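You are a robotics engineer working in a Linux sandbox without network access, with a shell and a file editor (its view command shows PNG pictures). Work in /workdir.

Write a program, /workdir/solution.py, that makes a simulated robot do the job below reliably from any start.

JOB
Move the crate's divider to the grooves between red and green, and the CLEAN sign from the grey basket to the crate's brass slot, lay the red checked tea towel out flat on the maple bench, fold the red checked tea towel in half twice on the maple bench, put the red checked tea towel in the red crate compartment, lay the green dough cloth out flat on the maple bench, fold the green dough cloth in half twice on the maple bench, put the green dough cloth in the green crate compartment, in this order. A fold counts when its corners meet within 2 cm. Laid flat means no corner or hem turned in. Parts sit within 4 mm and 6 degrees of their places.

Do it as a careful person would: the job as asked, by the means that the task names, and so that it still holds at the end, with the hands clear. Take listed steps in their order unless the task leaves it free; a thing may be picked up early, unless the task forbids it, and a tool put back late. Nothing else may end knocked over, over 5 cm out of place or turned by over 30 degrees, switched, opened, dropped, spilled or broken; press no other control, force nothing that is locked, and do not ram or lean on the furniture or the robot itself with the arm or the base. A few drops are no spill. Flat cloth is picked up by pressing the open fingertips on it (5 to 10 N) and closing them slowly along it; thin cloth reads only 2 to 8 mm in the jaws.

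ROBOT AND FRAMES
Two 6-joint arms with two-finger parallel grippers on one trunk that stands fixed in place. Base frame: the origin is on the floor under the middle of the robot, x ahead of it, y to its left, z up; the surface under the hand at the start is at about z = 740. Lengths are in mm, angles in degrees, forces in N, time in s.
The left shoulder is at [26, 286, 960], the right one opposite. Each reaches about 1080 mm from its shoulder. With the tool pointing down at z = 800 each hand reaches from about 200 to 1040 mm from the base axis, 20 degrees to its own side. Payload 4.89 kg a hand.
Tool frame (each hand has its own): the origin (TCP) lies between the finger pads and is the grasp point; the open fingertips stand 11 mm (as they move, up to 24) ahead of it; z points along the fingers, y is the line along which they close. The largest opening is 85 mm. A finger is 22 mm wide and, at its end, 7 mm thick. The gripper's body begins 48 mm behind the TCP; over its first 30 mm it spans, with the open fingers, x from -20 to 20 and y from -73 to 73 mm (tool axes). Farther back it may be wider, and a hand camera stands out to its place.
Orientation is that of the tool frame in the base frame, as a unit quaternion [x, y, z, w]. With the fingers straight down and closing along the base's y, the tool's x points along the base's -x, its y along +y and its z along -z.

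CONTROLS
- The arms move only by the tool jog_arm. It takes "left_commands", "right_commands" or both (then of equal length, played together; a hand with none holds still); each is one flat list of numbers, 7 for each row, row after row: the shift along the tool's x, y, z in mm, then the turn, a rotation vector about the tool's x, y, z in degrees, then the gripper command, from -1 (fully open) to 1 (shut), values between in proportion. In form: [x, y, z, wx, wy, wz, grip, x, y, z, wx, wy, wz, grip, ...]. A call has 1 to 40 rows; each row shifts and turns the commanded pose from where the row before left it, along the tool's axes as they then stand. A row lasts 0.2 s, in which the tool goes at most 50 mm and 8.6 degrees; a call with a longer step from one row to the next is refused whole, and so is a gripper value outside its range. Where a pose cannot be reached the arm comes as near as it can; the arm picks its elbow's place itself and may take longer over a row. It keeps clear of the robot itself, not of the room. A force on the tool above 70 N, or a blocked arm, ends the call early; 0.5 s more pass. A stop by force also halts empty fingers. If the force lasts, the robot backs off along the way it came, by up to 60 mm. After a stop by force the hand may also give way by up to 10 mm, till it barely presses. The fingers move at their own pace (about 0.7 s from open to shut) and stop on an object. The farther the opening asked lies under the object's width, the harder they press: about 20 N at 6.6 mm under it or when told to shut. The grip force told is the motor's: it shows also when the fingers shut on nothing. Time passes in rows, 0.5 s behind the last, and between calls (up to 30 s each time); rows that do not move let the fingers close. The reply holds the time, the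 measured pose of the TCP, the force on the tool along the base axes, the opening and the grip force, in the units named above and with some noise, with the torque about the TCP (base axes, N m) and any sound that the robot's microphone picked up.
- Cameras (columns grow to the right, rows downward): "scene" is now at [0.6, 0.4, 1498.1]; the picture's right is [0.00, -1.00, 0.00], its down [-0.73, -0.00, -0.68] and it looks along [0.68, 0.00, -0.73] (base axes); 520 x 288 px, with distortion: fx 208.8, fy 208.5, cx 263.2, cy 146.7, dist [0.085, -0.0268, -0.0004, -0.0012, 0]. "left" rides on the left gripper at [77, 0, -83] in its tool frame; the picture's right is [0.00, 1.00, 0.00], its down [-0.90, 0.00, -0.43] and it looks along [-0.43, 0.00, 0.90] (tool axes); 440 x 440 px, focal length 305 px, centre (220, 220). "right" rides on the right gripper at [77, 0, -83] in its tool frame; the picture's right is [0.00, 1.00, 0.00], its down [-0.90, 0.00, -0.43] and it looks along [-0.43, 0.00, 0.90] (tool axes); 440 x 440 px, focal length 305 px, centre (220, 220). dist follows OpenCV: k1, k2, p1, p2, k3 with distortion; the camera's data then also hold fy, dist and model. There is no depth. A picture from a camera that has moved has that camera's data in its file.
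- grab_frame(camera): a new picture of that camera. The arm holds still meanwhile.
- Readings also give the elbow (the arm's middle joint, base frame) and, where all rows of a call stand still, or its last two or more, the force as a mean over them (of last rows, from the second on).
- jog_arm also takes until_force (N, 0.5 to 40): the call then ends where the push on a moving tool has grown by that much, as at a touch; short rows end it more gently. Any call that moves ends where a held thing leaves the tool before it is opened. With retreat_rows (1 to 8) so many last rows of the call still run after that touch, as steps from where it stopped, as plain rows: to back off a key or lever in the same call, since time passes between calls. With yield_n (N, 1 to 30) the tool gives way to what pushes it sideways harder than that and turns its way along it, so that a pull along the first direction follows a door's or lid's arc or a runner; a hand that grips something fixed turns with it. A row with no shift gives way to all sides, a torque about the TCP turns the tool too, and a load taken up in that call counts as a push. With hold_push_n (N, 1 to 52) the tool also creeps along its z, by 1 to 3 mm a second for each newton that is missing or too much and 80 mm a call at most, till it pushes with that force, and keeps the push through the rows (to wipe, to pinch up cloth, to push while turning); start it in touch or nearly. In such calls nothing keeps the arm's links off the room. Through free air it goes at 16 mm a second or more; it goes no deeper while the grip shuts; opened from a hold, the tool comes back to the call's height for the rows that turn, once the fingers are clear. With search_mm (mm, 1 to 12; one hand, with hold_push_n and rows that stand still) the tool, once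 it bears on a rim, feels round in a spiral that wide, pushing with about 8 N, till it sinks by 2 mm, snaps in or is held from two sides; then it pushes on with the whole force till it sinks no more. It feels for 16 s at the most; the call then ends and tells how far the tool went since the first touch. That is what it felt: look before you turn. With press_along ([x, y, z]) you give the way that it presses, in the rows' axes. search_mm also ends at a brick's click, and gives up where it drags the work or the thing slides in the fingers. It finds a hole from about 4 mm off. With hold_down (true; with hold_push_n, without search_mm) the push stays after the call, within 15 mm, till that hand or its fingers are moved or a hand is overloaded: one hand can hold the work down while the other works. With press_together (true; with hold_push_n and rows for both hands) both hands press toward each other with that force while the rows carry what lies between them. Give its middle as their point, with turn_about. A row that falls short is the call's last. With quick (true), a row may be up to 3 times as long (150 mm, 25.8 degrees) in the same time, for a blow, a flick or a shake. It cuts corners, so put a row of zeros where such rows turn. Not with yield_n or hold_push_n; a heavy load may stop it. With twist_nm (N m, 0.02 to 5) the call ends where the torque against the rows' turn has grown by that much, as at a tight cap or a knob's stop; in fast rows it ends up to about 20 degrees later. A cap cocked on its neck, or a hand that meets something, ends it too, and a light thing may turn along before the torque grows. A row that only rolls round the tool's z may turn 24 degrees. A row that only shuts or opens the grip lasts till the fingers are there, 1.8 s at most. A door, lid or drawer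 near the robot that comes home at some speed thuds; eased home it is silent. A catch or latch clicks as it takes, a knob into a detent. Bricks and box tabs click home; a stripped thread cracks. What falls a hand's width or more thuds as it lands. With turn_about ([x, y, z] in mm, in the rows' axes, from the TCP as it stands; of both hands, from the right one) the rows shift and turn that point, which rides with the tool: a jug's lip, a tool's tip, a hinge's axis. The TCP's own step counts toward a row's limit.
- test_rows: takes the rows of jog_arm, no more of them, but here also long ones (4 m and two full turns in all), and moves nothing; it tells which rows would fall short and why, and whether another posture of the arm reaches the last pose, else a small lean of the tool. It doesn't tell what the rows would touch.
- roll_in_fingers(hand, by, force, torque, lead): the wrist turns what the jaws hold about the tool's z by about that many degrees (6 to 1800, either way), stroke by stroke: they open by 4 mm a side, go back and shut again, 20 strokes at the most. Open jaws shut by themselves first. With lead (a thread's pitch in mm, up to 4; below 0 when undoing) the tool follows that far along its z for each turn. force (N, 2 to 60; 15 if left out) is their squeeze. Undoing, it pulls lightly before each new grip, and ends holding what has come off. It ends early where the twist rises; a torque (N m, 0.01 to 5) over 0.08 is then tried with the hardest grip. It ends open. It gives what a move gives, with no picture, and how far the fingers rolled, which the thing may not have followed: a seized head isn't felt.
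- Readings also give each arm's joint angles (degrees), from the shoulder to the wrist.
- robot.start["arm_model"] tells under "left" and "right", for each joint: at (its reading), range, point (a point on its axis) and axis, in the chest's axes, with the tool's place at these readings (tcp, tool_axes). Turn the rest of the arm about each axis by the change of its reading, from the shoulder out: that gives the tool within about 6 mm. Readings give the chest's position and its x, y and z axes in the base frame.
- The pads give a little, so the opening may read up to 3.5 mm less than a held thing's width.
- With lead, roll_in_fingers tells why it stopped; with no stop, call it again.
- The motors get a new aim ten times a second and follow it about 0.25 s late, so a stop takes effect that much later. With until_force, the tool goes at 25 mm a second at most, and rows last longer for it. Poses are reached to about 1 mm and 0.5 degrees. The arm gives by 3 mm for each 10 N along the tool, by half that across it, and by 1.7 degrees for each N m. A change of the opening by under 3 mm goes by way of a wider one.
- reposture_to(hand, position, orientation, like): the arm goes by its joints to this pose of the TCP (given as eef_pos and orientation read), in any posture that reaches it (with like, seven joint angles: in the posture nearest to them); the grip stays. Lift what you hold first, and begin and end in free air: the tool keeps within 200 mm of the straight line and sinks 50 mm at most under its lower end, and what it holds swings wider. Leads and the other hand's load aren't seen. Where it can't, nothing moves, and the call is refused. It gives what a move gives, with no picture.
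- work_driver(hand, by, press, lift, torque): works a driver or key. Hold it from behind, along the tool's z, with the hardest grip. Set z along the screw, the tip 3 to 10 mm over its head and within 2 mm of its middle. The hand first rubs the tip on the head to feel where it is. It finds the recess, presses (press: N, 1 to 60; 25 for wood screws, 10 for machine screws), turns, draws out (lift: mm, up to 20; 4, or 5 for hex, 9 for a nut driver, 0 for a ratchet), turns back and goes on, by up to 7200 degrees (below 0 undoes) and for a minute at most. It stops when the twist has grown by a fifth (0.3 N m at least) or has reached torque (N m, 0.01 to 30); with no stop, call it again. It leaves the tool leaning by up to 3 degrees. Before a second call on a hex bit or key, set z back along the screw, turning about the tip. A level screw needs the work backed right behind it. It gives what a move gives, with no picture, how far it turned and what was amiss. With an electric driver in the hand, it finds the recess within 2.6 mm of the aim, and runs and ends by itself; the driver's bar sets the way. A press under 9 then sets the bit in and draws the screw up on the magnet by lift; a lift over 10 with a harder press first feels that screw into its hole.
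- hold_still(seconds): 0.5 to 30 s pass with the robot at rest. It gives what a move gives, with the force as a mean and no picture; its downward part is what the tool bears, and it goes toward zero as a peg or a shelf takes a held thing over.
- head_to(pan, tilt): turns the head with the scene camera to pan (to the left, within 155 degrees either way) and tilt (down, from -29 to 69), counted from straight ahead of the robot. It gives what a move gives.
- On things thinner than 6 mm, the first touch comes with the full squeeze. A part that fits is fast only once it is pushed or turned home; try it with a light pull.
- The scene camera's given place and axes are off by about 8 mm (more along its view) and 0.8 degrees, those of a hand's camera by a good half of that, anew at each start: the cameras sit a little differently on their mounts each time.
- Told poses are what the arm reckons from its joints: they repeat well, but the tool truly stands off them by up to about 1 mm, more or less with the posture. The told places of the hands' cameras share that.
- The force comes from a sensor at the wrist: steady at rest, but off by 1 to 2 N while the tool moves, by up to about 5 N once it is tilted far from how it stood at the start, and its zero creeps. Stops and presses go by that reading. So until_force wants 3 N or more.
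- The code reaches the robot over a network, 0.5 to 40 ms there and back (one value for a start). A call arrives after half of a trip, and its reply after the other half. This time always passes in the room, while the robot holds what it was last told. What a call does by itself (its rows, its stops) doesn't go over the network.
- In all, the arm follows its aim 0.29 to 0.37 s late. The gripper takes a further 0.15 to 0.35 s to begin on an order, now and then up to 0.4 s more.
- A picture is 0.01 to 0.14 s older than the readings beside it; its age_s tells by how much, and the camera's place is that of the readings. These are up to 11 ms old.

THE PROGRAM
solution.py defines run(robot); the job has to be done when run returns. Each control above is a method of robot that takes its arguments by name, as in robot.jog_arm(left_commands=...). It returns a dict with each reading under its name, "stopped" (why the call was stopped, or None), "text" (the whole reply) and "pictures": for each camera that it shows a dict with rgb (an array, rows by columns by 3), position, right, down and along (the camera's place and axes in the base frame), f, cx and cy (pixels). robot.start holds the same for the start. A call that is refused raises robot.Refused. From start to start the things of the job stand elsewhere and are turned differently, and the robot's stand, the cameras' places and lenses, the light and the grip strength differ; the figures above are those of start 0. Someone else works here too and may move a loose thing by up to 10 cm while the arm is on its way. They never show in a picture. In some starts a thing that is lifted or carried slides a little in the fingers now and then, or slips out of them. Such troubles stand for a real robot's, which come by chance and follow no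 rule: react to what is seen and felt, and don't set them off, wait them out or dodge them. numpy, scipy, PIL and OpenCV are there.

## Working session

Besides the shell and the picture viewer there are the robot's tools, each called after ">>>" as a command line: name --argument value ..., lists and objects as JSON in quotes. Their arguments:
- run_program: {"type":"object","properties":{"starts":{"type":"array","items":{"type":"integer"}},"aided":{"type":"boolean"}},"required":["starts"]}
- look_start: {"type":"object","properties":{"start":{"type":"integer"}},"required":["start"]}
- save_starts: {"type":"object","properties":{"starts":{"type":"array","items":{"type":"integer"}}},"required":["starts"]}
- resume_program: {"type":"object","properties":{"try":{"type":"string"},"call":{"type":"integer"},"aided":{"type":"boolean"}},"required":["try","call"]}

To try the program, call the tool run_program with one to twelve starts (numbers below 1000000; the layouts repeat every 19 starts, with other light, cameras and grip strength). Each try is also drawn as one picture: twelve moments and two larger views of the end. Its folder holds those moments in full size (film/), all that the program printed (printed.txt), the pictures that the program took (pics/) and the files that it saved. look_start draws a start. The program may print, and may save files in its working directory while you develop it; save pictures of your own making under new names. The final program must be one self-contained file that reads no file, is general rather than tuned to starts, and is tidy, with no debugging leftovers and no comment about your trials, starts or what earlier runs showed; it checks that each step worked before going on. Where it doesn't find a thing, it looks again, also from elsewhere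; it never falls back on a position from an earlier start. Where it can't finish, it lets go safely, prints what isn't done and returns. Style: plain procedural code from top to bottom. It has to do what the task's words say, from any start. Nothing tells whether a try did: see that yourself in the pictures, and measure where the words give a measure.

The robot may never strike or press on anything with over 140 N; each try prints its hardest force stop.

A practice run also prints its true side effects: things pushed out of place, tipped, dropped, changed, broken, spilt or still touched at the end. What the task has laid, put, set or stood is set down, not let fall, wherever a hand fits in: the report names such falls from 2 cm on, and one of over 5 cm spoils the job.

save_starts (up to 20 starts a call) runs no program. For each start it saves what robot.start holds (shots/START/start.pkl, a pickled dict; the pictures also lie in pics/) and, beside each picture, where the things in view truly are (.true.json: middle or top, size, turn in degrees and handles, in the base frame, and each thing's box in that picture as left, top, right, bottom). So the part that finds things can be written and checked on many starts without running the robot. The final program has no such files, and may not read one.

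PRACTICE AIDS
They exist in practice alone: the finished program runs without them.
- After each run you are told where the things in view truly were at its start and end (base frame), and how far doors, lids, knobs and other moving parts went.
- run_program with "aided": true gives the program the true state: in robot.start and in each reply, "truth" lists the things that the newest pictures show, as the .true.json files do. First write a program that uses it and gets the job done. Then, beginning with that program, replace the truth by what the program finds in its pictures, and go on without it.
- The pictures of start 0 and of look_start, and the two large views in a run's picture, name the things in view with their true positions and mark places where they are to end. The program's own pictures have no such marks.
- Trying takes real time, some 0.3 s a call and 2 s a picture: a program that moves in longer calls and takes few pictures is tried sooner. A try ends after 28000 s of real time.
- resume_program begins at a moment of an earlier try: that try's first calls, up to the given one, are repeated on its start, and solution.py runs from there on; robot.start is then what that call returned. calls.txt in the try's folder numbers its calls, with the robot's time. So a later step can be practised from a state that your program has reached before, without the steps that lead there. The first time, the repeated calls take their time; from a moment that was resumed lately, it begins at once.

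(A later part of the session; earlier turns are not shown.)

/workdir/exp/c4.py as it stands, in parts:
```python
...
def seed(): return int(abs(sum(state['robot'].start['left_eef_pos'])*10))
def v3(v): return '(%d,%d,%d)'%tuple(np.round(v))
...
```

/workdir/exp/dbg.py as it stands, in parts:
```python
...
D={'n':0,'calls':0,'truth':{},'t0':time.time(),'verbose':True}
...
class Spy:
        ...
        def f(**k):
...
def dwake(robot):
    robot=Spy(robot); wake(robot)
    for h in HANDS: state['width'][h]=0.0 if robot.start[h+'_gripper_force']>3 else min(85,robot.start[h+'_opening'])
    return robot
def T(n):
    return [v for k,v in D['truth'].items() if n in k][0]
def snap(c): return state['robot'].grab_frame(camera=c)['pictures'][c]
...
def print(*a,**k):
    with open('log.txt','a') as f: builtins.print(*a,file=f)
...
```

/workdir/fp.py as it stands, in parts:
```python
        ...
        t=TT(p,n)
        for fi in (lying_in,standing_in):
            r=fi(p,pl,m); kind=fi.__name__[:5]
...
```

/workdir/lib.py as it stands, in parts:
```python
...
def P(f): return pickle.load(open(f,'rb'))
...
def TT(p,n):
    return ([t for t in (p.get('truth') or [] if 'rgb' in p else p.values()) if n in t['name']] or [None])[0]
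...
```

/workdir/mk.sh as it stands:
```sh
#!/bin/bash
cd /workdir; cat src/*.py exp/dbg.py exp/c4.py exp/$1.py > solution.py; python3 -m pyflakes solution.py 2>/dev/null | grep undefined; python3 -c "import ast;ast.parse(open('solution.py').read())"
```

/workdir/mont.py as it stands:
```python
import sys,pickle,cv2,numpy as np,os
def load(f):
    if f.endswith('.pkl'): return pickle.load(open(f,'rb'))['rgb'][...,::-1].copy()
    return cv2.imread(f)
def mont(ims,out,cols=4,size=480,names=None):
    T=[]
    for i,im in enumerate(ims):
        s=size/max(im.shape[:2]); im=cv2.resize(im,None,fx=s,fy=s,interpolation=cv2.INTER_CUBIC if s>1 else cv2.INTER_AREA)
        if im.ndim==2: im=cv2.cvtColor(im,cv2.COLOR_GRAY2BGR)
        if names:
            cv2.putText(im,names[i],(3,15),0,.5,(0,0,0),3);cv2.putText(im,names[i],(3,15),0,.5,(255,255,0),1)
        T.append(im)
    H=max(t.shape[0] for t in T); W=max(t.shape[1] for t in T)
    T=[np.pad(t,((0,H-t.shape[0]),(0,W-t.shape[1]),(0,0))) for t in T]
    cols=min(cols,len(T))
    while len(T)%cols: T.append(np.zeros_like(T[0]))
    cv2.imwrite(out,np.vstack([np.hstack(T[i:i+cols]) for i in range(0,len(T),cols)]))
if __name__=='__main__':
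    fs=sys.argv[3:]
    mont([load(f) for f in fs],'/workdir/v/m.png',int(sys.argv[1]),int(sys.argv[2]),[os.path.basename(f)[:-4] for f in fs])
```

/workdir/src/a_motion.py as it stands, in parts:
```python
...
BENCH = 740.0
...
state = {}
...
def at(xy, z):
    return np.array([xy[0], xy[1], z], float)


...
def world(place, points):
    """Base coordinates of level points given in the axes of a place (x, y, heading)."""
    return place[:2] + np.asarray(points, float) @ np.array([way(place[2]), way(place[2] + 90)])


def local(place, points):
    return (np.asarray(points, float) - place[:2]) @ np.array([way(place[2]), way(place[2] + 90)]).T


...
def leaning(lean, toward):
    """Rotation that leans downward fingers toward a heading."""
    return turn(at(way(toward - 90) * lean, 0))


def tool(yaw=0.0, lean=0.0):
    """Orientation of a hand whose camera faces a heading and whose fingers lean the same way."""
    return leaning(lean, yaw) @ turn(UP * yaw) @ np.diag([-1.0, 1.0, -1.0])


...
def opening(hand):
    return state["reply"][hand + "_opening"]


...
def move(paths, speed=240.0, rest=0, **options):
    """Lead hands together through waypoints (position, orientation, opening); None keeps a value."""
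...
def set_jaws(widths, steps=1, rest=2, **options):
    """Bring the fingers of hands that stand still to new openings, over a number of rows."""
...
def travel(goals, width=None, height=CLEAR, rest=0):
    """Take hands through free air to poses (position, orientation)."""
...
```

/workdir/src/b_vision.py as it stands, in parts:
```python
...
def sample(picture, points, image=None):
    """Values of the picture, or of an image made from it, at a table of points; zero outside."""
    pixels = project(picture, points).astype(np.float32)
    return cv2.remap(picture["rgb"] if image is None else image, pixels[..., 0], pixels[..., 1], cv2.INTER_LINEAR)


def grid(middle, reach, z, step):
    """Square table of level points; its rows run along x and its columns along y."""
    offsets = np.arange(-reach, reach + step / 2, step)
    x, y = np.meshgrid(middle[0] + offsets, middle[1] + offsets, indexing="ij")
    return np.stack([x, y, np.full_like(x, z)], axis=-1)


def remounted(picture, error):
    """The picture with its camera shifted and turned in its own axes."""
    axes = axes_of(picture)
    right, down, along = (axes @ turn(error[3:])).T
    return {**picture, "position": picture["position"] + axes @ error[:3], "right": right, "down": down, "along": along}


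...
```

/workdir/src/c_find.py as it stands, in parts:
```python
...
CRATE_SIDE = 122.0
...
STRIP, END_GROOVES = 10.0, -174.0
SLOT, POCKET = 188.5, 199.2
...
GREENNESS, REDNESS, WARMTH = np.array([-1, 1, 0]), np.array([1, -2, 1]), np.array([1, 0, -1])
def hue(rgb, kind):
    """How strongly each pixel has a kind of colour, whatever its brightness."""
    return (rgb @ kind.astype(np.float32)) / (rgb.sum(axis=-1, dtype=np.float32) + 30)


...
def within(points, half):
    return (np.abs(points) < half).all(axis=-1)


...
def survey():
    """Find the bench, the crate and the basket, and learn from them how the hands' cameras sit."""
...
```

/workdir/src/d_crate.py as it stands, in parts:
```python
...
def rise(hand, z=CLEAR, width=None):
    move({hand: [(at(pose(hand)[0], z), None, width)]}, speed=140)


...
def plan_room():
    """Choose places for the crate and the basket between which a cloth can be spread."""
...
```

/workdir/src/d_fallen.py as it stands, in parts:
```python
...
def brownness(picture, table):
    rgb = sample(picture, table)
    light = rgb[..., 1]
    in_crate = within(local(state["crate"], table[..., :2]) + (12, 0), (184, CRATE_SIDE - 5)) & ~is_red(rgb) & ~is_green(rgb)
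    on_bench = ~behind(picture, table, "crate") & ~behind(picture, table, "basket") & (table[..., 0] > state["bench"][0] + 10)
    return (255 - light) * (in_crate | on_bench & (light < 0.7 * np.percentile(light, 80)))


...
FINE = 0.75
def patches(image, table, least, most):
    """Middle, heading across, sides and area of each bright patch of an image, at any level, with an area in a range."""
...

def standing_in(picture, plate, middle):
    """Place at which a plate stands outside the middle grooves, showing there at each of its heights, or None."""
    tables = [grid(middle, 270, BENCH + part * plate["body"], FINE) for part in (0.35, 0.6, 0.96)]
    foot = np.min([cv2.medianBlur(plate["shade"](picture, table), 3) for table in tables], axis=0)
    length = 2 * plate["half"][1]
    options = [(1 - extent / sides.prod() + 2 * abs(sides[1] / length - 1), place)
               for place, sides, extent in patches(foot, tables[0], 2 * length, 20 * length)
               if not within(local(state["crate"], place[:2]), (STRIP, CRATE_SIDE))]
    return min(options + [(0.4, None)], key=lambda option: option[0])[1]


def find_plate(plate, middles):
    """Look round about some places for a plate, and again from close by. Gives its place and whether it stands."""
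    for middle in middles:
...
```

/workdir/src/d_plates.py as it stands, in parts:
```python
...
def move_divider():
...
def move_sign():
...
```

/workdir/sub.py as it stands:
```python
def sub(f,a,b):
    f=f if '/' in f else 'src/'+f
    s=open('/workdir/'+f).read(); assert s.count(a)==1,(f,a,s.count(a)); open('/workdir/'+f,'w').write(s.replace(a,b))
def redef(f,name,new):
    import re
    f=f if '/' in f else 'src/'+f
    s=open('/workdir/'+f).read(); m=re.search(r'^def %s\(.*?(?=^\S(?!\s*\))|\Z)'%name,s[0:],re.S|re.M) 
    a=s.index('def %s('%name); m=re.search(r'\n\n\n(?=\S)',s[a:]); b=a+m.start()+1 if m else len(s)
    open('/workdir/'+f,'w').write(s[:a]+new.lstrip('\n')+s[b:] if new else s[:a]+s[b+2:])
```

```bash
cd /workdir && python3 - <<'E'
from sub import *
redef('d_fallen.py','standing_in','''
def standing_in(picture, plate, middle):
    """Place at which a plate stands outside the middle grooves, showing there at each of its heights, or None."""
    tables = [grid(middle, 270, BENCH + part * plate["body"], FINE) for part in (0.96, 0.6, 0.35)]
    shades = [cv2.medianBlur(plate["shade"](picture, table), 3) for table in tables]
    options, length = [(0.4, None)], 2 * plate["half"][1]
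    for place, sides, extent in patches(np.min(shades, axis=0), tables[0], 2 * length, 20 * length):
        top = shades[0][tuple(np.int32((place[:2] - tables[0][0, 0, :2]) / FINE))]
        if (top > 1.2 * np.percentile(shades[0], 80) and (place[:2] > state["bench"]).all()
                and not within(local(state["crate"], place[:2]), (STRIP, CRATE_SIDE))):
            options.append((1 - extent / sides.prod() + 2 * abs(sides[1] / length - 1), place))
    return min(options, key=lambda option: option[0])[1]
''')
E
python3 fp.py | sort | cut -c1-500
cat > exp/e30.py <<'E'
@guarded
def run(robot):
    robot=dwake(robot); D['verbose']=False
    rng=np.random.default_rng(seed()); D['it']='divider'
    def log(*names):
        for n in names:
            def g(*a,n=n,f=globals()[n]):
                r=f(*a)
                if n!='find_plate': snap('right')
                t=T(D['it'])
                print('== %s #%d'%(n,D['calls']),(r[0] is not None and r[0].round().tolist(),r[1]) if n=='find_plate' else r,'o',opening('right'),v3(t['centre']),t.get('yaw'),t.get('tilt'))
                if n=='find_plate' and r[0] is None:
                    D['miss']=D.get('miss',0)+1
                    if D['miss']>2: D['miss']=0; raise RuntimeError('lost')
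                return r
            globals()[n]=g
    log('ease_divider_in','feel_sign_in','is_seated','take_by_edges','find_plate','raise_plate','draw_clear','take_sign')
    survey(); plan_room()
    drops=[['flatred','flatgreen','stand','wall'][seed()%4]]
    h=hover
    def hv(u,flip,z):
        if drops and D['it']=='divider':
            kind=drops.pop(0); k=state['crate']; print('== DROP',kind)
            u0,lean={'flatred':(-90,rng.choice([-25,25])),'flatgreen':(80,rng.choice([-25,25])),'stand':(rng.choice([-120,-40,25]),0),'wall':(-135,25)}[kind]
            travel({'right':(at(world(k,(u0,0)),830),leaning(lean,k[2])@tool(k[2]+flip+rng.choice([-12,12])))})
            set_jaws({'right':50})
        h(u,flip,z)
    globals()['hover']=hv
    try: move_divider()
    except RuntimeError as e: print('## ',e); return
    D['it']='sign'; D['miss']=0
    drops+=['bench',['crate','basket','slot','stand'][seed()//4%4]]
    c=carry_sign; fs=feel_sign_in
    def g():
        if not drops: globals()['feel_sign_in']=fs; return c()
        kind=drops.pop(0); print('== DROP',kind)
        if kind=='stand': globals()['feel_sign_in']=lambda:False; return c()
        rise('right',880); b,k=state['basket'],state['crate']
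        a,e=world(b,(POCKET+5,150)),world(k,(SLOT+10,0))+(0,160)
        p={'bench':a+(e-a)*rng.random(),'crate':world(k,(SLOT-rng.uniform(55,70),rng.uniform(-80,80))),'basket':world(b,(POCKET-rng.uniform(25,50),rng.uniform(0,40))),'slot':world(k,(SLOT+5,rng.uniform(-70,70)))}[kind]
        travel({'right':(at(p,885),leaning(20*(kind=='crate'),k[2])@tool(rng.uniform(-90,90) if kind=='bench' else 90+rng.uniform(-5,5)))})
        move({'right':[(at(p+(0,-1),885),None,30),(at(p+(0,-(60 if kind=='bench' else 5)),885),None,30)]},100)
        return False
    globals()['carry_sign']=g
    try: move_sign(); print('== DONE')
    except RuntimeError as e: print('## ',e)
E
./mk.sh e30
```

```text
[('divider lying false', 1), ('divider lying hit', 11), ('divider lying none', 118), ('divider stand miss', 69), ('divider stand none', 61), ('sign lying hit', 8), ('sign lying miss', 1), ('sign lying none', 121), ('sign stand false', 22), ('sign stand hit', 14), ('sign stand miss', 13), ('sign stand none', 81)]
divider lying false 052_start71/p028 [ 480. -445.  360.] ([494.0, -465.0, 779.0], 96.0)
sign lying hit 052_start71/p111 [655.  -1. 419.] ([655.0, 0.0, 742.0], 149.0)
sign lying hit 052_start74/p090 [ 748. -160.  121.] ([749.0, -159.0, 742.0], -149.0)
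sign lying miss 052_start74/p084 False ([749.0, -159.0, 742.0], -149.0)
sign stand false 052_start68/p021 [ 463. -400.  180.] ([434.0, 453.0, 781.0], -100.0)
sign stand false 052_start70/p021 [ 666. -629.  177.] ([440.0, 290.0, 781.0], -79.0)
sign stand false 052_start71/p021 [ 632. -632.  175.] ([434.0, 292.0, 781.0], -84.0)
sign stand false 052_start73/p021 [ 571. -630.  178.] ([331.0, 221.0, 781.0], -84.0)
sign stand false 052_start74/p101 [ 444. -364.  180.] ([522.0, -159.0, 742.0], 119.0)
sign stand hit 052_start68/p151 [443. 139.  83.] ([443.0, 140.0, 775.0], 174.0)
sign stand hit 052_start70/p084 [ 442. -230.  148.] ([441.0, -229.0, 775.0], -122.0)
sign stand hit 052_start71/p147 [ 812. -415.  177.] ([812.0, -415.0, 781.0], -93.0)
sign stand hit 052_start72/p113 [ 888. -246.   42.] ([884.0, -243.0, 775.0], 131.0)
sign stand hit 052_start74/p125 [ 606. -230.   66.] ([605.0, -228.0, 775.0], 156.0)
sign stand miss 052_start70/p109 False ([441.0, -229.0, 775.0], -122.0)
sign stand miss 052_start72/p086 False ([884.0, -243.0, 775.0], 131.0)
sign stand miss 052_start74/p133 False ([605.0, -228.0, 775.0], 156.0)
```

>>> run_program --starts '[77,78,79,80,81,82,83,84]' --aided true

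```text
start 77: the program ran to its end; ended at 169 s after 99 calls; force stops 0; side effects: none; picture: runs/053_start77/film.png
truly, at the start (base frame, mm): linen crate middle [664.0, -253.0, 765.0], turned -59.0 degrees; crate divider middle [808.0, -167.0, 779.0], turned -59.0 degrees; clean sign middle [430.0, 476.0, 781.0], turned -89.0 degrees; red checked tea towel middle [711.0, 479.0, 759.0], its own corners [[809.0, 588.0, 746.0], [613.0, 588.0, 768.0], [642.0, 370.0, 747.0], [799.0, 373.0, 749.0]], 32% lying open; maple bench top [810.0, 190.0, 740.0], turned 90.0 degrees; red crate compartment top [748.0, -203.0, 746.0], turned -59.0 degrees; green dough cloth middle [539.0, 478.0, 758.0], its own corners [[616.0, 561.0, 767.0], [444.0, 572.0, 753.0], [448.0, 378.0, 745.0], [633.0, 383.0, 745.0]], 47% lying open; green crate compartment top [578.0, -304.0, 746.0], turned -59.0 degrees; grey wash basket middle [623.0, 478.0, 767.0], turned -89.0 degrees
truly, at the end (base frame, mm): linen crate middle [672.0, -349.0, 765.0], turned -84.0 degrees; crate divider middle [707.0, -345.0, 779.0], turned -96.0 degrees; clean sign middle [430.0, 476.0, 781.0], turned -89.0 degrees; red checked tea towel middle [711.0, 479.0, 759.0], its own corners [[809.0, 588.0, 746.0], [613.0, 588.0, 768.0], [642.0, 370.0, 747.0], [799.0, 373.0, 749.0]], 32% lying open; maple bench top [810.0, 190.0, 740.0], turned 90.0 degrees; red crate compartment top [770.0, -339.0, 746.0], turned -84.0 degrees; green dough cloth middle [539.0, 478.0, 758.0], its own corners [[616.0, 561.0, 767.0], [444.0, 572.0, 753.0], [448.0, 378.0, 745.0], [633.0, 383.0, 745.0]], 47% lying open; green crate compartment top [573.0, -360.0, 746.0], turned -84.0 degrees; grey wash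 basket middle [623.0, 478.0, 767.0], turned -89.0 degrees

start 78: the program ran to its end; ended at 141 s after 82 calls; force stops 0; side effects: none; picture: runs/053_start78/film.png
truly, at the start (base frame, mm): linen crate middle [693.0, -387.0, 765.0], turned -163.0 degrees; crate divider middle [741.0, -548.0, 779.0], turned -163.0 degrees; clean sign middle [432.0, 245.0, 781.0], turned -87.0 degrees; red checked tea towel middle [713.0, 261.0, 759.0], its own corners [[805.0, 376.0, 746.0], [610.0, 366.0, 768.0], [649.0, 149.0, 747.0], [806.0, 160.0, 749.0]], 32% lying open; maple bench top [810.0, -10.0, 740.0], turned 90.0 degrees; red crate compartment top [721.0, -481.0, 746.0], turned -163.0 degrees; green dough cloth middle [541.0, 252.0, 758.0], its own corners [[613.0, 339.0, 767.0], [441.0, 341.0, 753.0], [455.0, 148.0, 745.0], [640.0, 162.0, 745.0]], 46% lying open; green crate compartment top [665.0, -292.0, 746.0], turned -163.0 degrees; grey wash basket middle [625.0, 256.0, 767.0], turned -87.0 degrees
truly, at the end (base frame, mm): linen crate middle [640.0, -442.0, 765.0], turned -91.0 degrees; crate divider middle [745.0, -446.0, 779.0], turned -103.0 degrees; clean sign middle [432.0, 245.0, 781.0], turned -87.0 degrees; red checked tea towel middle [713.0, 261.0, 759.0], its own corners [[805.0, 376.0, 746.0], [610.0, 366.0, 768.0], [649.0, 149.0, 747.0], [806.0, 160.0, 749.0]], 32% lying open; maple bench top [810.0, -10.0, 740.0], turned 90.0 degrees; red crate compartment top [738.0, -443.0, 746.0], turned -91.0 degrees; green dough cloth middle [541.0, 252.0, 758.0], its own corners [[613.0, 339.0, 767.0], [441.0, 341.0, 753.0], [455.0, 148.0, 745.0], [640.0, 162.0, 745.0]], 46% lying open; green crate compartment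 top [540.0, -440.0, 746.0], turned -91.0 degrees; grey wash basket middle [625.0, 256.0, 767.0], turned -87.0 degrees

start 79: the program ran to its end; ended at 127 s after 76 calls; force stops 0; side effects: none; picture: runs/053_start79/film.png
truly, at the start (base frame, mm): linen crate middle [657.0, -360.0, 765.0], turned 56.0 degrees; crate divider middle [518.0, -267.0, 779.0], turned 56.0 degrees; clean sign middle [387.0, 401.0, 781.0], turned -102.0 degrees; red checked tea towel middle [662.0, 343.0, 759.0], its own corners [[781.0, 429.0, 746.0], [590.0, 471.0, 767.0], [571.0, 252.0, 747.0], [726.0, 221.0, 749.0]], 33% lying open; maple bench top [760.0, 40.0, 740.0], turned 90.0 degrees; red crate compartment top [575.0, -305.0, 746.0], turned 56.0 degrees; green dough cloth middle [494.0, 380.0, 758.0], its own corners [[586.0, 445.0, 767.0], [421.0, 492.0, 753.0], [383.0, 301.0, 745.0], [566.0, 266.0, 745.0]], 46% lying open; green crate compartment top [740.0, -415.0, 746.0], turned 56.0 degrees; grey wash basket middle [576.0, 361.0, 767.0], turned -102.0 degrees
truly, at the end (base frame, mm): linen crate middle [587.0, -440.0, 765.0], turned 89.0 degrees; crate divider middle [474.0, -439.0, 779.0], turned 77.0 degrees; clean sign middle [387.0, 401.0, 781.0], turned -102.0 degrees; red checked tea towel middle [662.0, 343.0, 759.0], its own corners [[781.0, 429.0, 746.0], [590.0, 471.0, 767.0], [571.0, 252.0, 747.0], [726.0, 221.0, 749.0]], 33% lying open; maple bench top [760.0, 40.0, 740.0], turned 90.0 degrees; red crate compartment top [488.0, -439.0, 746.0], turned 89.0 degrees; green dough cloth middle [494.0, 380.0, 758.0], its own corners [[586.0, 445.0, 767.0], [421.0, 492.0, 753.0], [383.0, 301.0, 745.0], [566.0, 266.0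, 745.0]], 46% lying open; green crate compartment top [686.0, -441.0, 746.0], turned 89.0 degrees; grey wash basket middle [576.0, 361.0, 767.0], turned -102.0 degrees

start 80: the program ran to its end; ended at 136 s after 80 calls; force stops 0; side effects: none; picture: runs/053_start80/film.png
truly, at the start (base frame, mm): linen crate middle [749.0, -103.0, 765.0], turned -85.0 degrees; crate divider middle [916.0, -89.0, 779.0], turned -85.0 degrees; clean sign middle [426.0, 514.0, 781.0], turned -92.0 degrees; red checked tea towel middle [707.0, 504.0, 759.0], its own corners [[809.0, 609.0, 746.0], [614.0, 618.0, 768.0], [632.0, 398.0, 747.0], [790.0, 394.0, 749.0]], 32% lying open; maple bench top [810.0, 190.0, 740.0], turned 90.0 degrees; red crate compartment top [847.0, -94.0, 746.0], turned -85.0 degrees; green dough cloth middle [535.0, 511.0, 758.0], its own corners [[614.0, 590.0, 767.0], [444.0, 609.0, 753.0], [439.0, 415.0, 745.0], [625.0, 412.0, 745.0]], 46% lying open; green crate compartment top [650.0, -111.0, 746.0], turned -85.0 degrees; grey wash basket middle [618.0, 507.0, 767.0], turned -92.0 degrees
truly, at the end (base frame, mm): linen crate middle [629.0, -363.0, 765.0], turned -89.0 degrees; crate divider middle [734.0, -359.0, 779.0], turned -100.0 degrees; clean sign middle [426.0, 514.0, 781.0], turned -92.0 degrees; red checked tea towel middle [707.0, 504.0, 759.0], its own corners [[809.0, 609.0, 746.0], [614.0, 618.0, 768.0], [632.0, 398.0, 747.0], [790.0, 394.0, 749.0]], 32% lying open; red crate compartment top [727.0, -362.0, 746.0], turned -89.0 degrees; green dough cloth middle [535.0, 511.0, 758.0], its own corners [[614.0, 590.0, 767.0], [444.0, 609.0, 753.0], [439.0, 415.0, 745.0], [625.0, 412.0, 745.0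]], 46% lying open; green crate compartment top [529.0, -365.0, 746.0], turned -89.0 degrees; grey wash basket middle [618.0, 507.0, 767.0], turned -92.0 degrees

start 81: the program ran to its end; ended at 177 s after 104 calls; force stops 0; side effects: none; picture: runs/053_start81/film.png
truly, at the start (base frame, mm): linen crate middle [684.0, -294.0, 765.0], turned 127.0 degrees; crate divider middle [550.0, -394.0, 779.0], turned 127.0 degrees; clean sign middle [390.0, 407.0, 781.0], turned -92.0 degrees; red checked tea towel middle [671.0, 397.0, 759.0], its own corners [[774.0, 502.0, 746.0], [578.0, 511.0, 768.0], [597.0, 291.0, 747.0], [754.0, 287.0, 749.0]], 32% lying open; maple bench top [760.0, 140.0, 740.0], turned 90.0 degrees; red crate compartment top [605.0, -353.0, 746.0], turned 127.0 degrees; green dough cloth middle [499.0, 404.0, 758.0], its own corners [[579.0, 484.0, 768.0], [408.0, 502.0, 753.0], [403.0, 308.0, 745.0], [589.0, 305.0, 745.0]], 46% lying open; green crate compartment top [764.0, -234.0, 746.0], turned 127.0 degrees; grey wash basket middle [583.0, 400.0, 767.0], turned -92.0 degrees
truly, at the end (base frame, mm): linen crate middle [594.0, -395.0, 765.0], turned 92.0 degrees; crate divider middle [500.0, -134.0, 743.0], turned 123.0 degrees; clean sign middle [390.0, 407.0, 781.0], turned -92.0 degrees; red checked tea towel middle [671.0, 397.0, 759.0], its own corners [[774.0, 502.0, 746.0], [578.0, 511.0, 768.0], [597.0, 291.0, 747.0], [754.0, 287.0, 749.0]], 32% lying open; maple bench top [760.0, 140.0, 740.0], turned 90.0 degrees; red crate compartment top [495.0, -398.0, 746.0], turned 92.0 degrees; green dough cloth middle [499.0, 404.0, 758.0], its own corners [[579.0, 484.0, 768.0], [408.0, 502.0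, 753.0], [403.0, 308.0, 745.0], [589.0, 305.0, 745.0]], 46% lying open; green crate compartment top [693.0, -391.0, 746.0], turned 92.0 degrees; grey wash basket middle [583.0, 400.0, 767.0], turned -92.0 degrees

start 82: the program ran to its end; ended at 160 s after 93 calls; force stops 0; side effects: none; picture: runs/053_start82/film.png
truly, at the start (base frame, mm): linen crate middle [594.0, -353.0, 765.0], turned 48.0 degrees; crate divider middle [470.0, -240.0, 779.0], turned 48.0 degrees; clean sign middle [336.0, 366.0, 781.0], turned -89.0 degrees; red checked tea towel middle [617.0, 372.0, 759.0], its own corners [[713.0, 483.0, 746.0], [518.0, 481.0, 768.0], [549.0, 262.0, 747.0], [707.0, 267.0, 749.0]], 32% lying open; maple bench top [710.0, 90.0, 740.0], turned 90.0 degrees; red crate compartment top [521.0, -287.0, 746.0], turned 48.0 degrees; green dough cloth middle [445.0, 369.0, 758.0], its own corners [[519.0, 453.0, 768.0], [349.0, 462.0, 753.0], [355.0, 268.0, 745.0], [540.0, 275.0, 745.0]], 46% lying open; green crate compartment top [668.0, -420.0, 746.0], turned 48.0 degrees; grey wash basket middle [529.0, 370.0, 767.0], turned -89.0 degrees
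truly, at the end (base frame, mm): linen crate middle [571.0, -441.0, 765.0], turned 89.0 degrees; crate divider middle [519.0, -166.0, 743.0], turned 119.0 degrees; clean sign middle [336.0, 366.0, 781.0], turned -89.0 degrees; red checked tea towel middle [617.0, 372.0, 759.0], its own corners [[713.0, 483.0, 746.0], [518.0, 481.0, 768.0], [549.0, 262.0, 747.0], [707.0, 267.0, 749.0]], 32% lying open; maple bench top [710.0, 90.0, 740.0], turned 90.0 degrees; red crate compartment top [472.0, -439.0, 746.0], turned 89.0 degrees; green dough cloth middle [445.0, 369.0, 758.0], its own corners [[519.0, 453.0, 768.0], [349.0, 462.0, 753.0], [355.0, 268.0, 745.0], [540.0, 275.0, 745.0]], 46% lying open; green crate compartment top [670.0, -443.0, 746.0], turned 89.0 degrees; grey wash basket middle [529.0, 370.0, 767.0], turned -89.0 degrees

start 83: the program ran to its end; ended at 163 s after 92 calls; force stops 0; side effects: none; picture: runs/053_start83/film.png
truly, at the start (base frame, mm): linen crate middle [923.0, -213.0, 765.0], turned 121.0 degrees; crate divider middle [780.0, -300.0, 779.0], turned 121.0 degrees; clean sign middle [485.0, 515.0, 781.0], turned -100.0 degrees; red checked tea towel middle [762.0, 464.0, 759.0], its own corners [[879.0, 553.0, 746.0], [687.0, 591.0, 768.0], [672.0, 371.0, 747.0], [828.0, 343.0, 749.0]], 33% lying open; maple bench top [860.0, 140.0, 740.0], turned 90.0 degrees; red crate compartment top [839.0, -264.0, 746.0], turned 121.0 degrees; green dough cloth middle [593.0, 497.0, 758.0], its own corners [[684.0, 564.0, 766.0], [517.0, 607.0, 753.0], [484.0, 416.0, 745.0], [667.0, 385.0, 745.0]], 46% lying open; green crate compartment top [1008.0, -162.0, 746.0], turned 121.0 degrees; grey wash basket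 middle [675.0, 480.0, 767.0], turned -100.0 degrees
truly, at the end (base frame, mm): linen crate middle [686.0, -397.0, 765.0], turned 91.0 degrees; crate divider middle [556.0, -121.0, 743.0], turned -49.0 degrees; clean sign middle [485.0, 515.0, 781.0], turned -100.0 degrees; red checked tea towel middle [762.0, 464.0, 759.0], its own corners [[879.0, 553.0, 746.0], [687.0, 591.0, 768.0], [672.0, 371.0, 747.0], [828.0, 343.0, 749.0]], 33% lying open; maple bench top [860.0, 140.0, 740.0], turned 90.0 degrees; red crate compartment top [587.0, -398.0, 746.0], turned 91.0 degrees; green dough cloth middle [593.0, 497.0, 758.0], its own corners [[684.0, 564.0, 766.0], [517.0, 607.0, 753.0], [484.0, 416.0, 745.0], [667.0, 385.0, 745.0]], 46% lying open; green crate compartment top [785.0, -395.0, 746.0], turned 91.0 degrees; grey wash basket middle [675.0, 480.0, 767.0], turned -100.0 degrees

start 84: the program ran to its end; ended at 193 s after 111 calls; force stops 0; side effects: none; picture: runs/053_start84/film.png
truly, at the start (base frame, mm): linen crate middle [578.0, -307.0, 765.0], turned 105.0 degrees; crate divider middle [416.0, -349.0, 779.0], turned 105.0 degrees; clean sign middle [376.0, 369.0, 781.0], turned -93.0 degrees; red checked tea towel middle [657.0, 354.0, 759.0], its own corners [[762.0, 457.0, 746.0], [566.0, 470.0, 768.0], [581.0, 250.0, 747.0], [739.0, 243.0, 749.0]], 32% lying open; maple bench top [760.0, 90.0, 740.0], turned 90.0 degrees; red crate compartment top [482.0, -332.0, 746.0], turned 105.0 degrees; green dough cloth middle [486.0, 364.0, 758.0], its own corners [[567.0, 443.0, 766.0], [396.0, 464.0, 753.0], [388.0, 270.0, 745.0], [574.0, 264.0, 745.0]], 46% lying open; green crate compartment top [674.0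, -282.0, 746.0], turned 105.0 degrees; grey wash basket middle [569.0, 359.0, 767.0], turned -93.0 degrees
truly, at the end (base frame, mm): linen crate middle [594.0, -440.0, 765.0], turned 90.0 degrees; crate divider middle [498.0, -180.0, 743.0], turned 115.0 degrees; clean sign middle [376.0, 369.0, 781.0], turned -93.0 degrees; red checked tea towel middle [657.0, 354.0, 759.0], its own corners [[762.0, 457.0, 746.0], [566.0, 470.0, 768.0], [581.0, 250.0, 747.0], [739.0, 243.0, 749.0]], 32% lying open; maple bench top [760.0, 90.0, 740.0], turned 90.0 degrees; red crate compartment top [496.0, -440.0, 746.0], turned 90.0 degrees; green dough cloth middle [486.0, 364.0, 758.0], its own corners [[567.0, 443.0, 766.0], [396.0, 464.0, 753.0], [388.0, 270.0, 745.0], [574.0, 264.0, 745.0]], 46% lying open; green crate compartment top [694.0, -440.0, 746.0], turned 90.0 degrees; grey wash basket middle [569.0, 359.0, 767.0], turned -93.0 degrees
```

```bash
cd /workdir; for d in runs/053_*; do echo "#### $d"; grep -h '^==\|^##\|Error' $d/log.txt | head -34 | sed -E 's/^== //; s/\.0//g; s/ease_divider_in/ease/; s/take_by_edges/edges/; s/find_plate/find/; s/True/T/g; s/False/F/g' | cut -c1-90; done
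```

```text
#### runs/053_start77
DROP stand
ease #50 F o 50.7 (707,-345,779) -96 1
is_seated #64 F o 0 (707,-345,779) -96 0
##  the divider does not go into the grooves
#### runs/053_start78
DROP flatred
ease #36 T o 50.4 (745,-446,779) -103 0
is_seated #42 F o 0 (745,-446,779) -103 0
find #52 (F, F) o 85.2 (745,-446,779) -103 0
find #67 (F, F) o 85.2 (745,-446,779) -103 0
find #82 (F, F) o 85.2 (745,-446,779) -103 0
##  lost
#### runs/053_start79
DROP stand
ease #36 T o 50.4 (474,-439,779) 77 0
is_seated #42 F o 0 (474,-439,779) 77 0
find #50 (F, F) o 85.2 (474,-439,779) 77 0
find #63 (F, F) o 85.2 (474,-439,779) 77 0
find #76 (F, F) o 85.2 (474,-439,779) 77 0
##  lost
#### runs/053_start80
DROP wall
ease #36 T o 50.8 (734,-359,779) -100 0
is_seated #42 F o 0 (734,-359,779) -100 0
find #50 (F, F) o 85.2 (734,-359,779) -100 0
find #65 (F, F) o 85.2 (734,-359,779) -100 0
find #80 (F, F) o 85.2 (734,-359,779) -100 0
##  lost
#### runs/053_start81
DROP flatred
ease #36 T o 50.4 (511,-396,749) 105 90
is_seated #42 F o 0 (511,-396,749) 105 90
find #48 ([507, -397, 15], F) o 85.1 (511,-396,749) 105 90
edges #54 T o 66.4 (507,-396,749) 106 90
find #62 ([517, -122, 33], F) o 84.8 (519,-118,743) 124 90
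edges #66 F o 53.5 (500,-134,743) 123 90
raise_plate #68 F o 84.8 (500,-134,743) 123 90
find #78 (F, F) o 84.8 (500,-134,743) 123 90
find #91 (F, F) o 85.1 (500,-134,743) 123 90
find #104 (F, F) o 85.1 (500,-134,743) 123 90
##  lost
#### runs/053_start82
DROP flatred
ease #36 T o 50.8 (493,-441,749) 76 90
is_seated #42 F o 0 (493,-441,749) 76 90
find #48 ([494, -441, 346], F) o 84.9 (493,-441,749) 76 90
edges #53 T o 66 (494,-441,749) 75 90
find #67 (F, F) o 82.8 (519,-166,743) 119 90
find #80 (F, F) o 85.1 (519,-166,743) 119 90
find #93 (F, F) o 85.1 (519,-166,743) 119 90
##  lost
#### runs/053_start83
DROP flatred
ease #36 T o 50.4 (602,-400,760) 101 71
is_seated #42 F o 0 (602,-400,760) 101 71
find #48 ([602, -400, 191], F) o 85.1 (602,-400,760) 101 71
edges #52 T o 66 (603,-400,756) 101 91
find #66 (F, F) o 85.1 (556,-121,743) -49 90
find #79 (F, F) o 85.1 (556,-121,743) -49 90
find #92 (F, F) o 85.1 (556,-121,743) -49 90
##  lost
#### runs/053_start84
DROP flatgreen
ease #36 T o 50.6 (687,-438,759) 100 74
is_seated #42 F o 0 (687,-438,759) 100 74
find #48 ([687, -438, 10], F) o 84.8 (687,-438,759) 100 74
edges #53 T o 65.9 (688,-438,756) 100 91
find #69 ([515, -170, 28], F) o 85.1 (519,-165,743) 119 90
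edges #73 F o 55 (498,-179,743) 116 90
raise_plate #75 F o 83.8 (498,-180,743) 115 90
find #85 (F, F) o 83.8 (498,-180,743) 115 90
find #98 (F, F) o 85.1 (498,-180,743) 115 90
find #111 (F, F) o 85.1 (498,-180,743) 115 90
##  lost
```

```bash
cd /workdir && head -8 runs/053_start77/log.txt | cut -c1-150; python3 - <<'E'
exec(open('/workdir/lib.py').read())
ims=[]
for s,n in [(77,66),(78,45),(79,45),(82,58),(83,58),(84,78)]:
    f=[f for f in sorted(glob.glob('runs/053_start%d/p*right.pkl'%s)) if int(f[-13:-10])>=n and 'look' in P(f)['who']][0]
    if s==84: f=[f for f in sorted(glob.glob('runs/053_start%d/p*right.pkl'%s)) if int(f[-13:-10])<=85][-1]
    p=P(f); state.update(p['state']); p=remounted(p,state['mounts']['right']); c=TT(p,'divider')['centre']
    tabs=[grid(c,170,z,FINE) for z in (756,767,783)]
    g=lambda a:cv2.cvtColor(a,cv2.COLOR_GRAY2BGR)
    ims.append([sample(p,tabs[0])[...,::-1].copy(),g(brownness(p,tabs[0])),g(np.min([brownness(p,t) for t in tabs],axis=0))])
mont([im[k] for k in range(3) for im in ims],'v/m.png',6,260)
E
```

```text
== DROP stand
  #49 jog 7r 2s t=78 r [666.4, -355.7, 825.7] F[-0.2, 1.2, 2.8] o50.7 g0.4 stopped in row 4 (right hand): the force on the tool changed by as muc 
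== ease_divider_in #50 False o 50.7 (707,-345,779) -96.0 1
== is_seated #64 False o 0.0 (707,-345,779) -96.0 0
##  the divider does not go into the grooves
```

View /workdir/v/m.png

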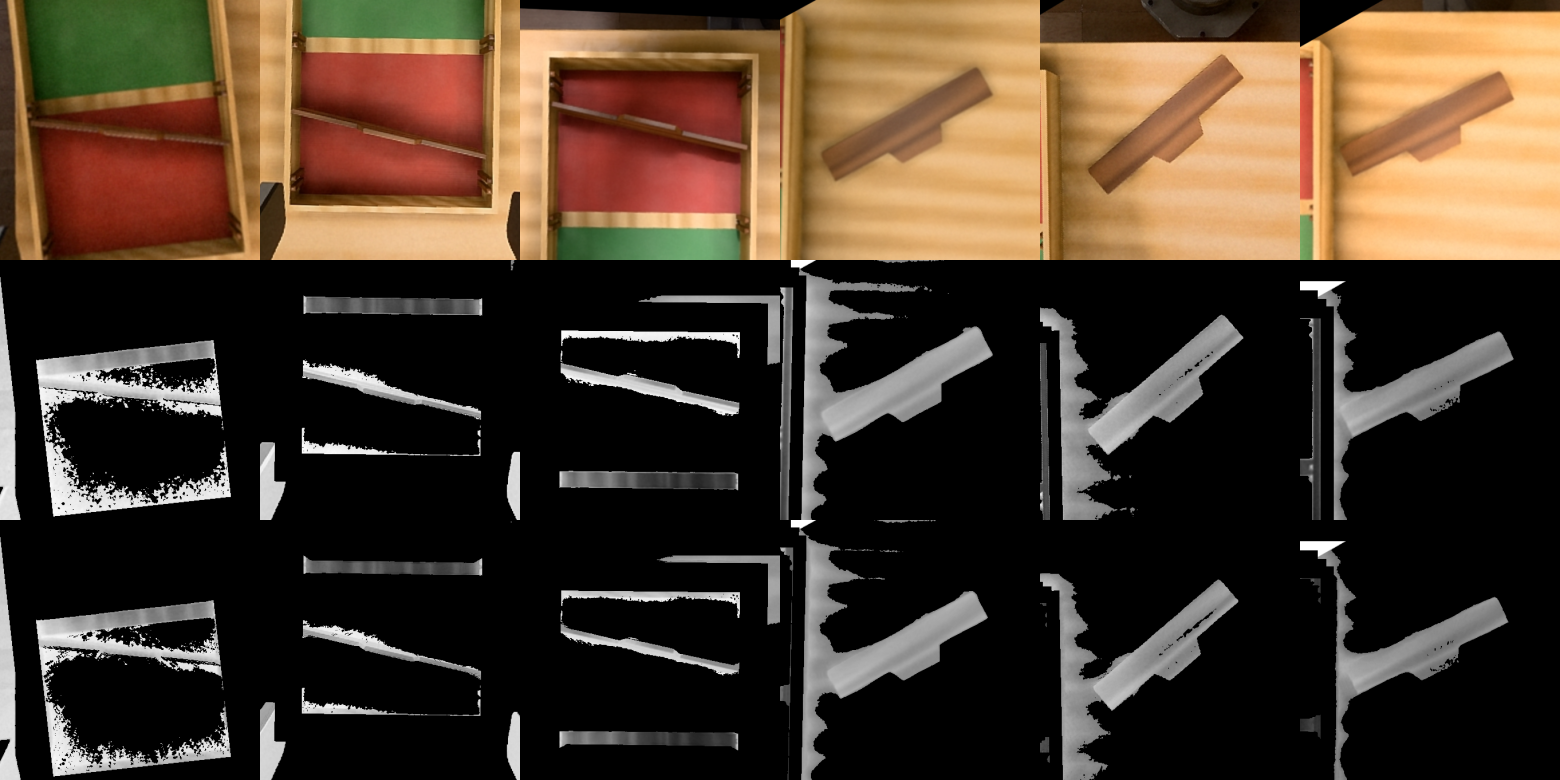

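```bash
cd /workdir && python3 - <<'E'
exec(open('/workdir/lib.py').read())
ims=[]
for r,s,n in [(53,77,66),(53,78,45),(53,79,45),(53,80,45),(52,67,88),(53,81,44),(53,84,44),(53,82,58),(53,83,58),(53,84,84),(53,81,77),(53,83,44)]:
    f=[f for f in sorted(glob.glob('runs/%03d_start%d/p*right.pkl'%(r,s))) if int(f[-13:-10])>=n and 'look' in P(f)['who']][0]
    p=P(f); state.update(p['state']); p=remounted(p,state['mounts']['right']); t=TT(p,'divider'); c=t['centre']
    rgb=cv2.GaussianBlur(sample(p,grid(c,170,c[2],FINE)),(0,0),1); h=hue(rgb,REDNESS)
    m=len(h)//2; print(s,'%.2f'%np.median(h[m-2:m+3,m-2:m+3]),np.percentile(h*100,[10,30,50,70,90]))
    ims.append(cv2.applyColorMap(np.uint8(np.clip((h+.1)*500,0,255)),cv2.COLORMAP_JET))
mont(ims,'v/m.png',6,230)
E
```

```text
77 0.06 [-43.6  -3.3  -1.1  28.5  34.1]
78 0.11 [-28.9  -2.1  -1.   23.5  28. ]
79 0.10 [-7.5 -1.1  0.  24.  33.3]
80 0.09 [-32.7  -4.   -3.1  23.7  30.5]
67 0.04 [-29.8  -4.2  -2.2   6.9  32.7]
81 0.03 [-29.9  -2.5   0.    6.4  29.6]
84 0.04 [-28.6  -4.3  -2.1   0.2  25.2]
82 0.03 [-4.5 -3.1 -2.4 -2.   0.9]
83 0.05 [-2.7 -1.1 -0.2  0.2  4.4]
84 0.05 [-2.6 -2.  -1.5 -1.1  4.4]
81 0.04 [-3.1 -2.1 -1.6 -1.2  3. ]
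83 0.04 [-27.7  -2.4   0.    4.7  26.9]
```

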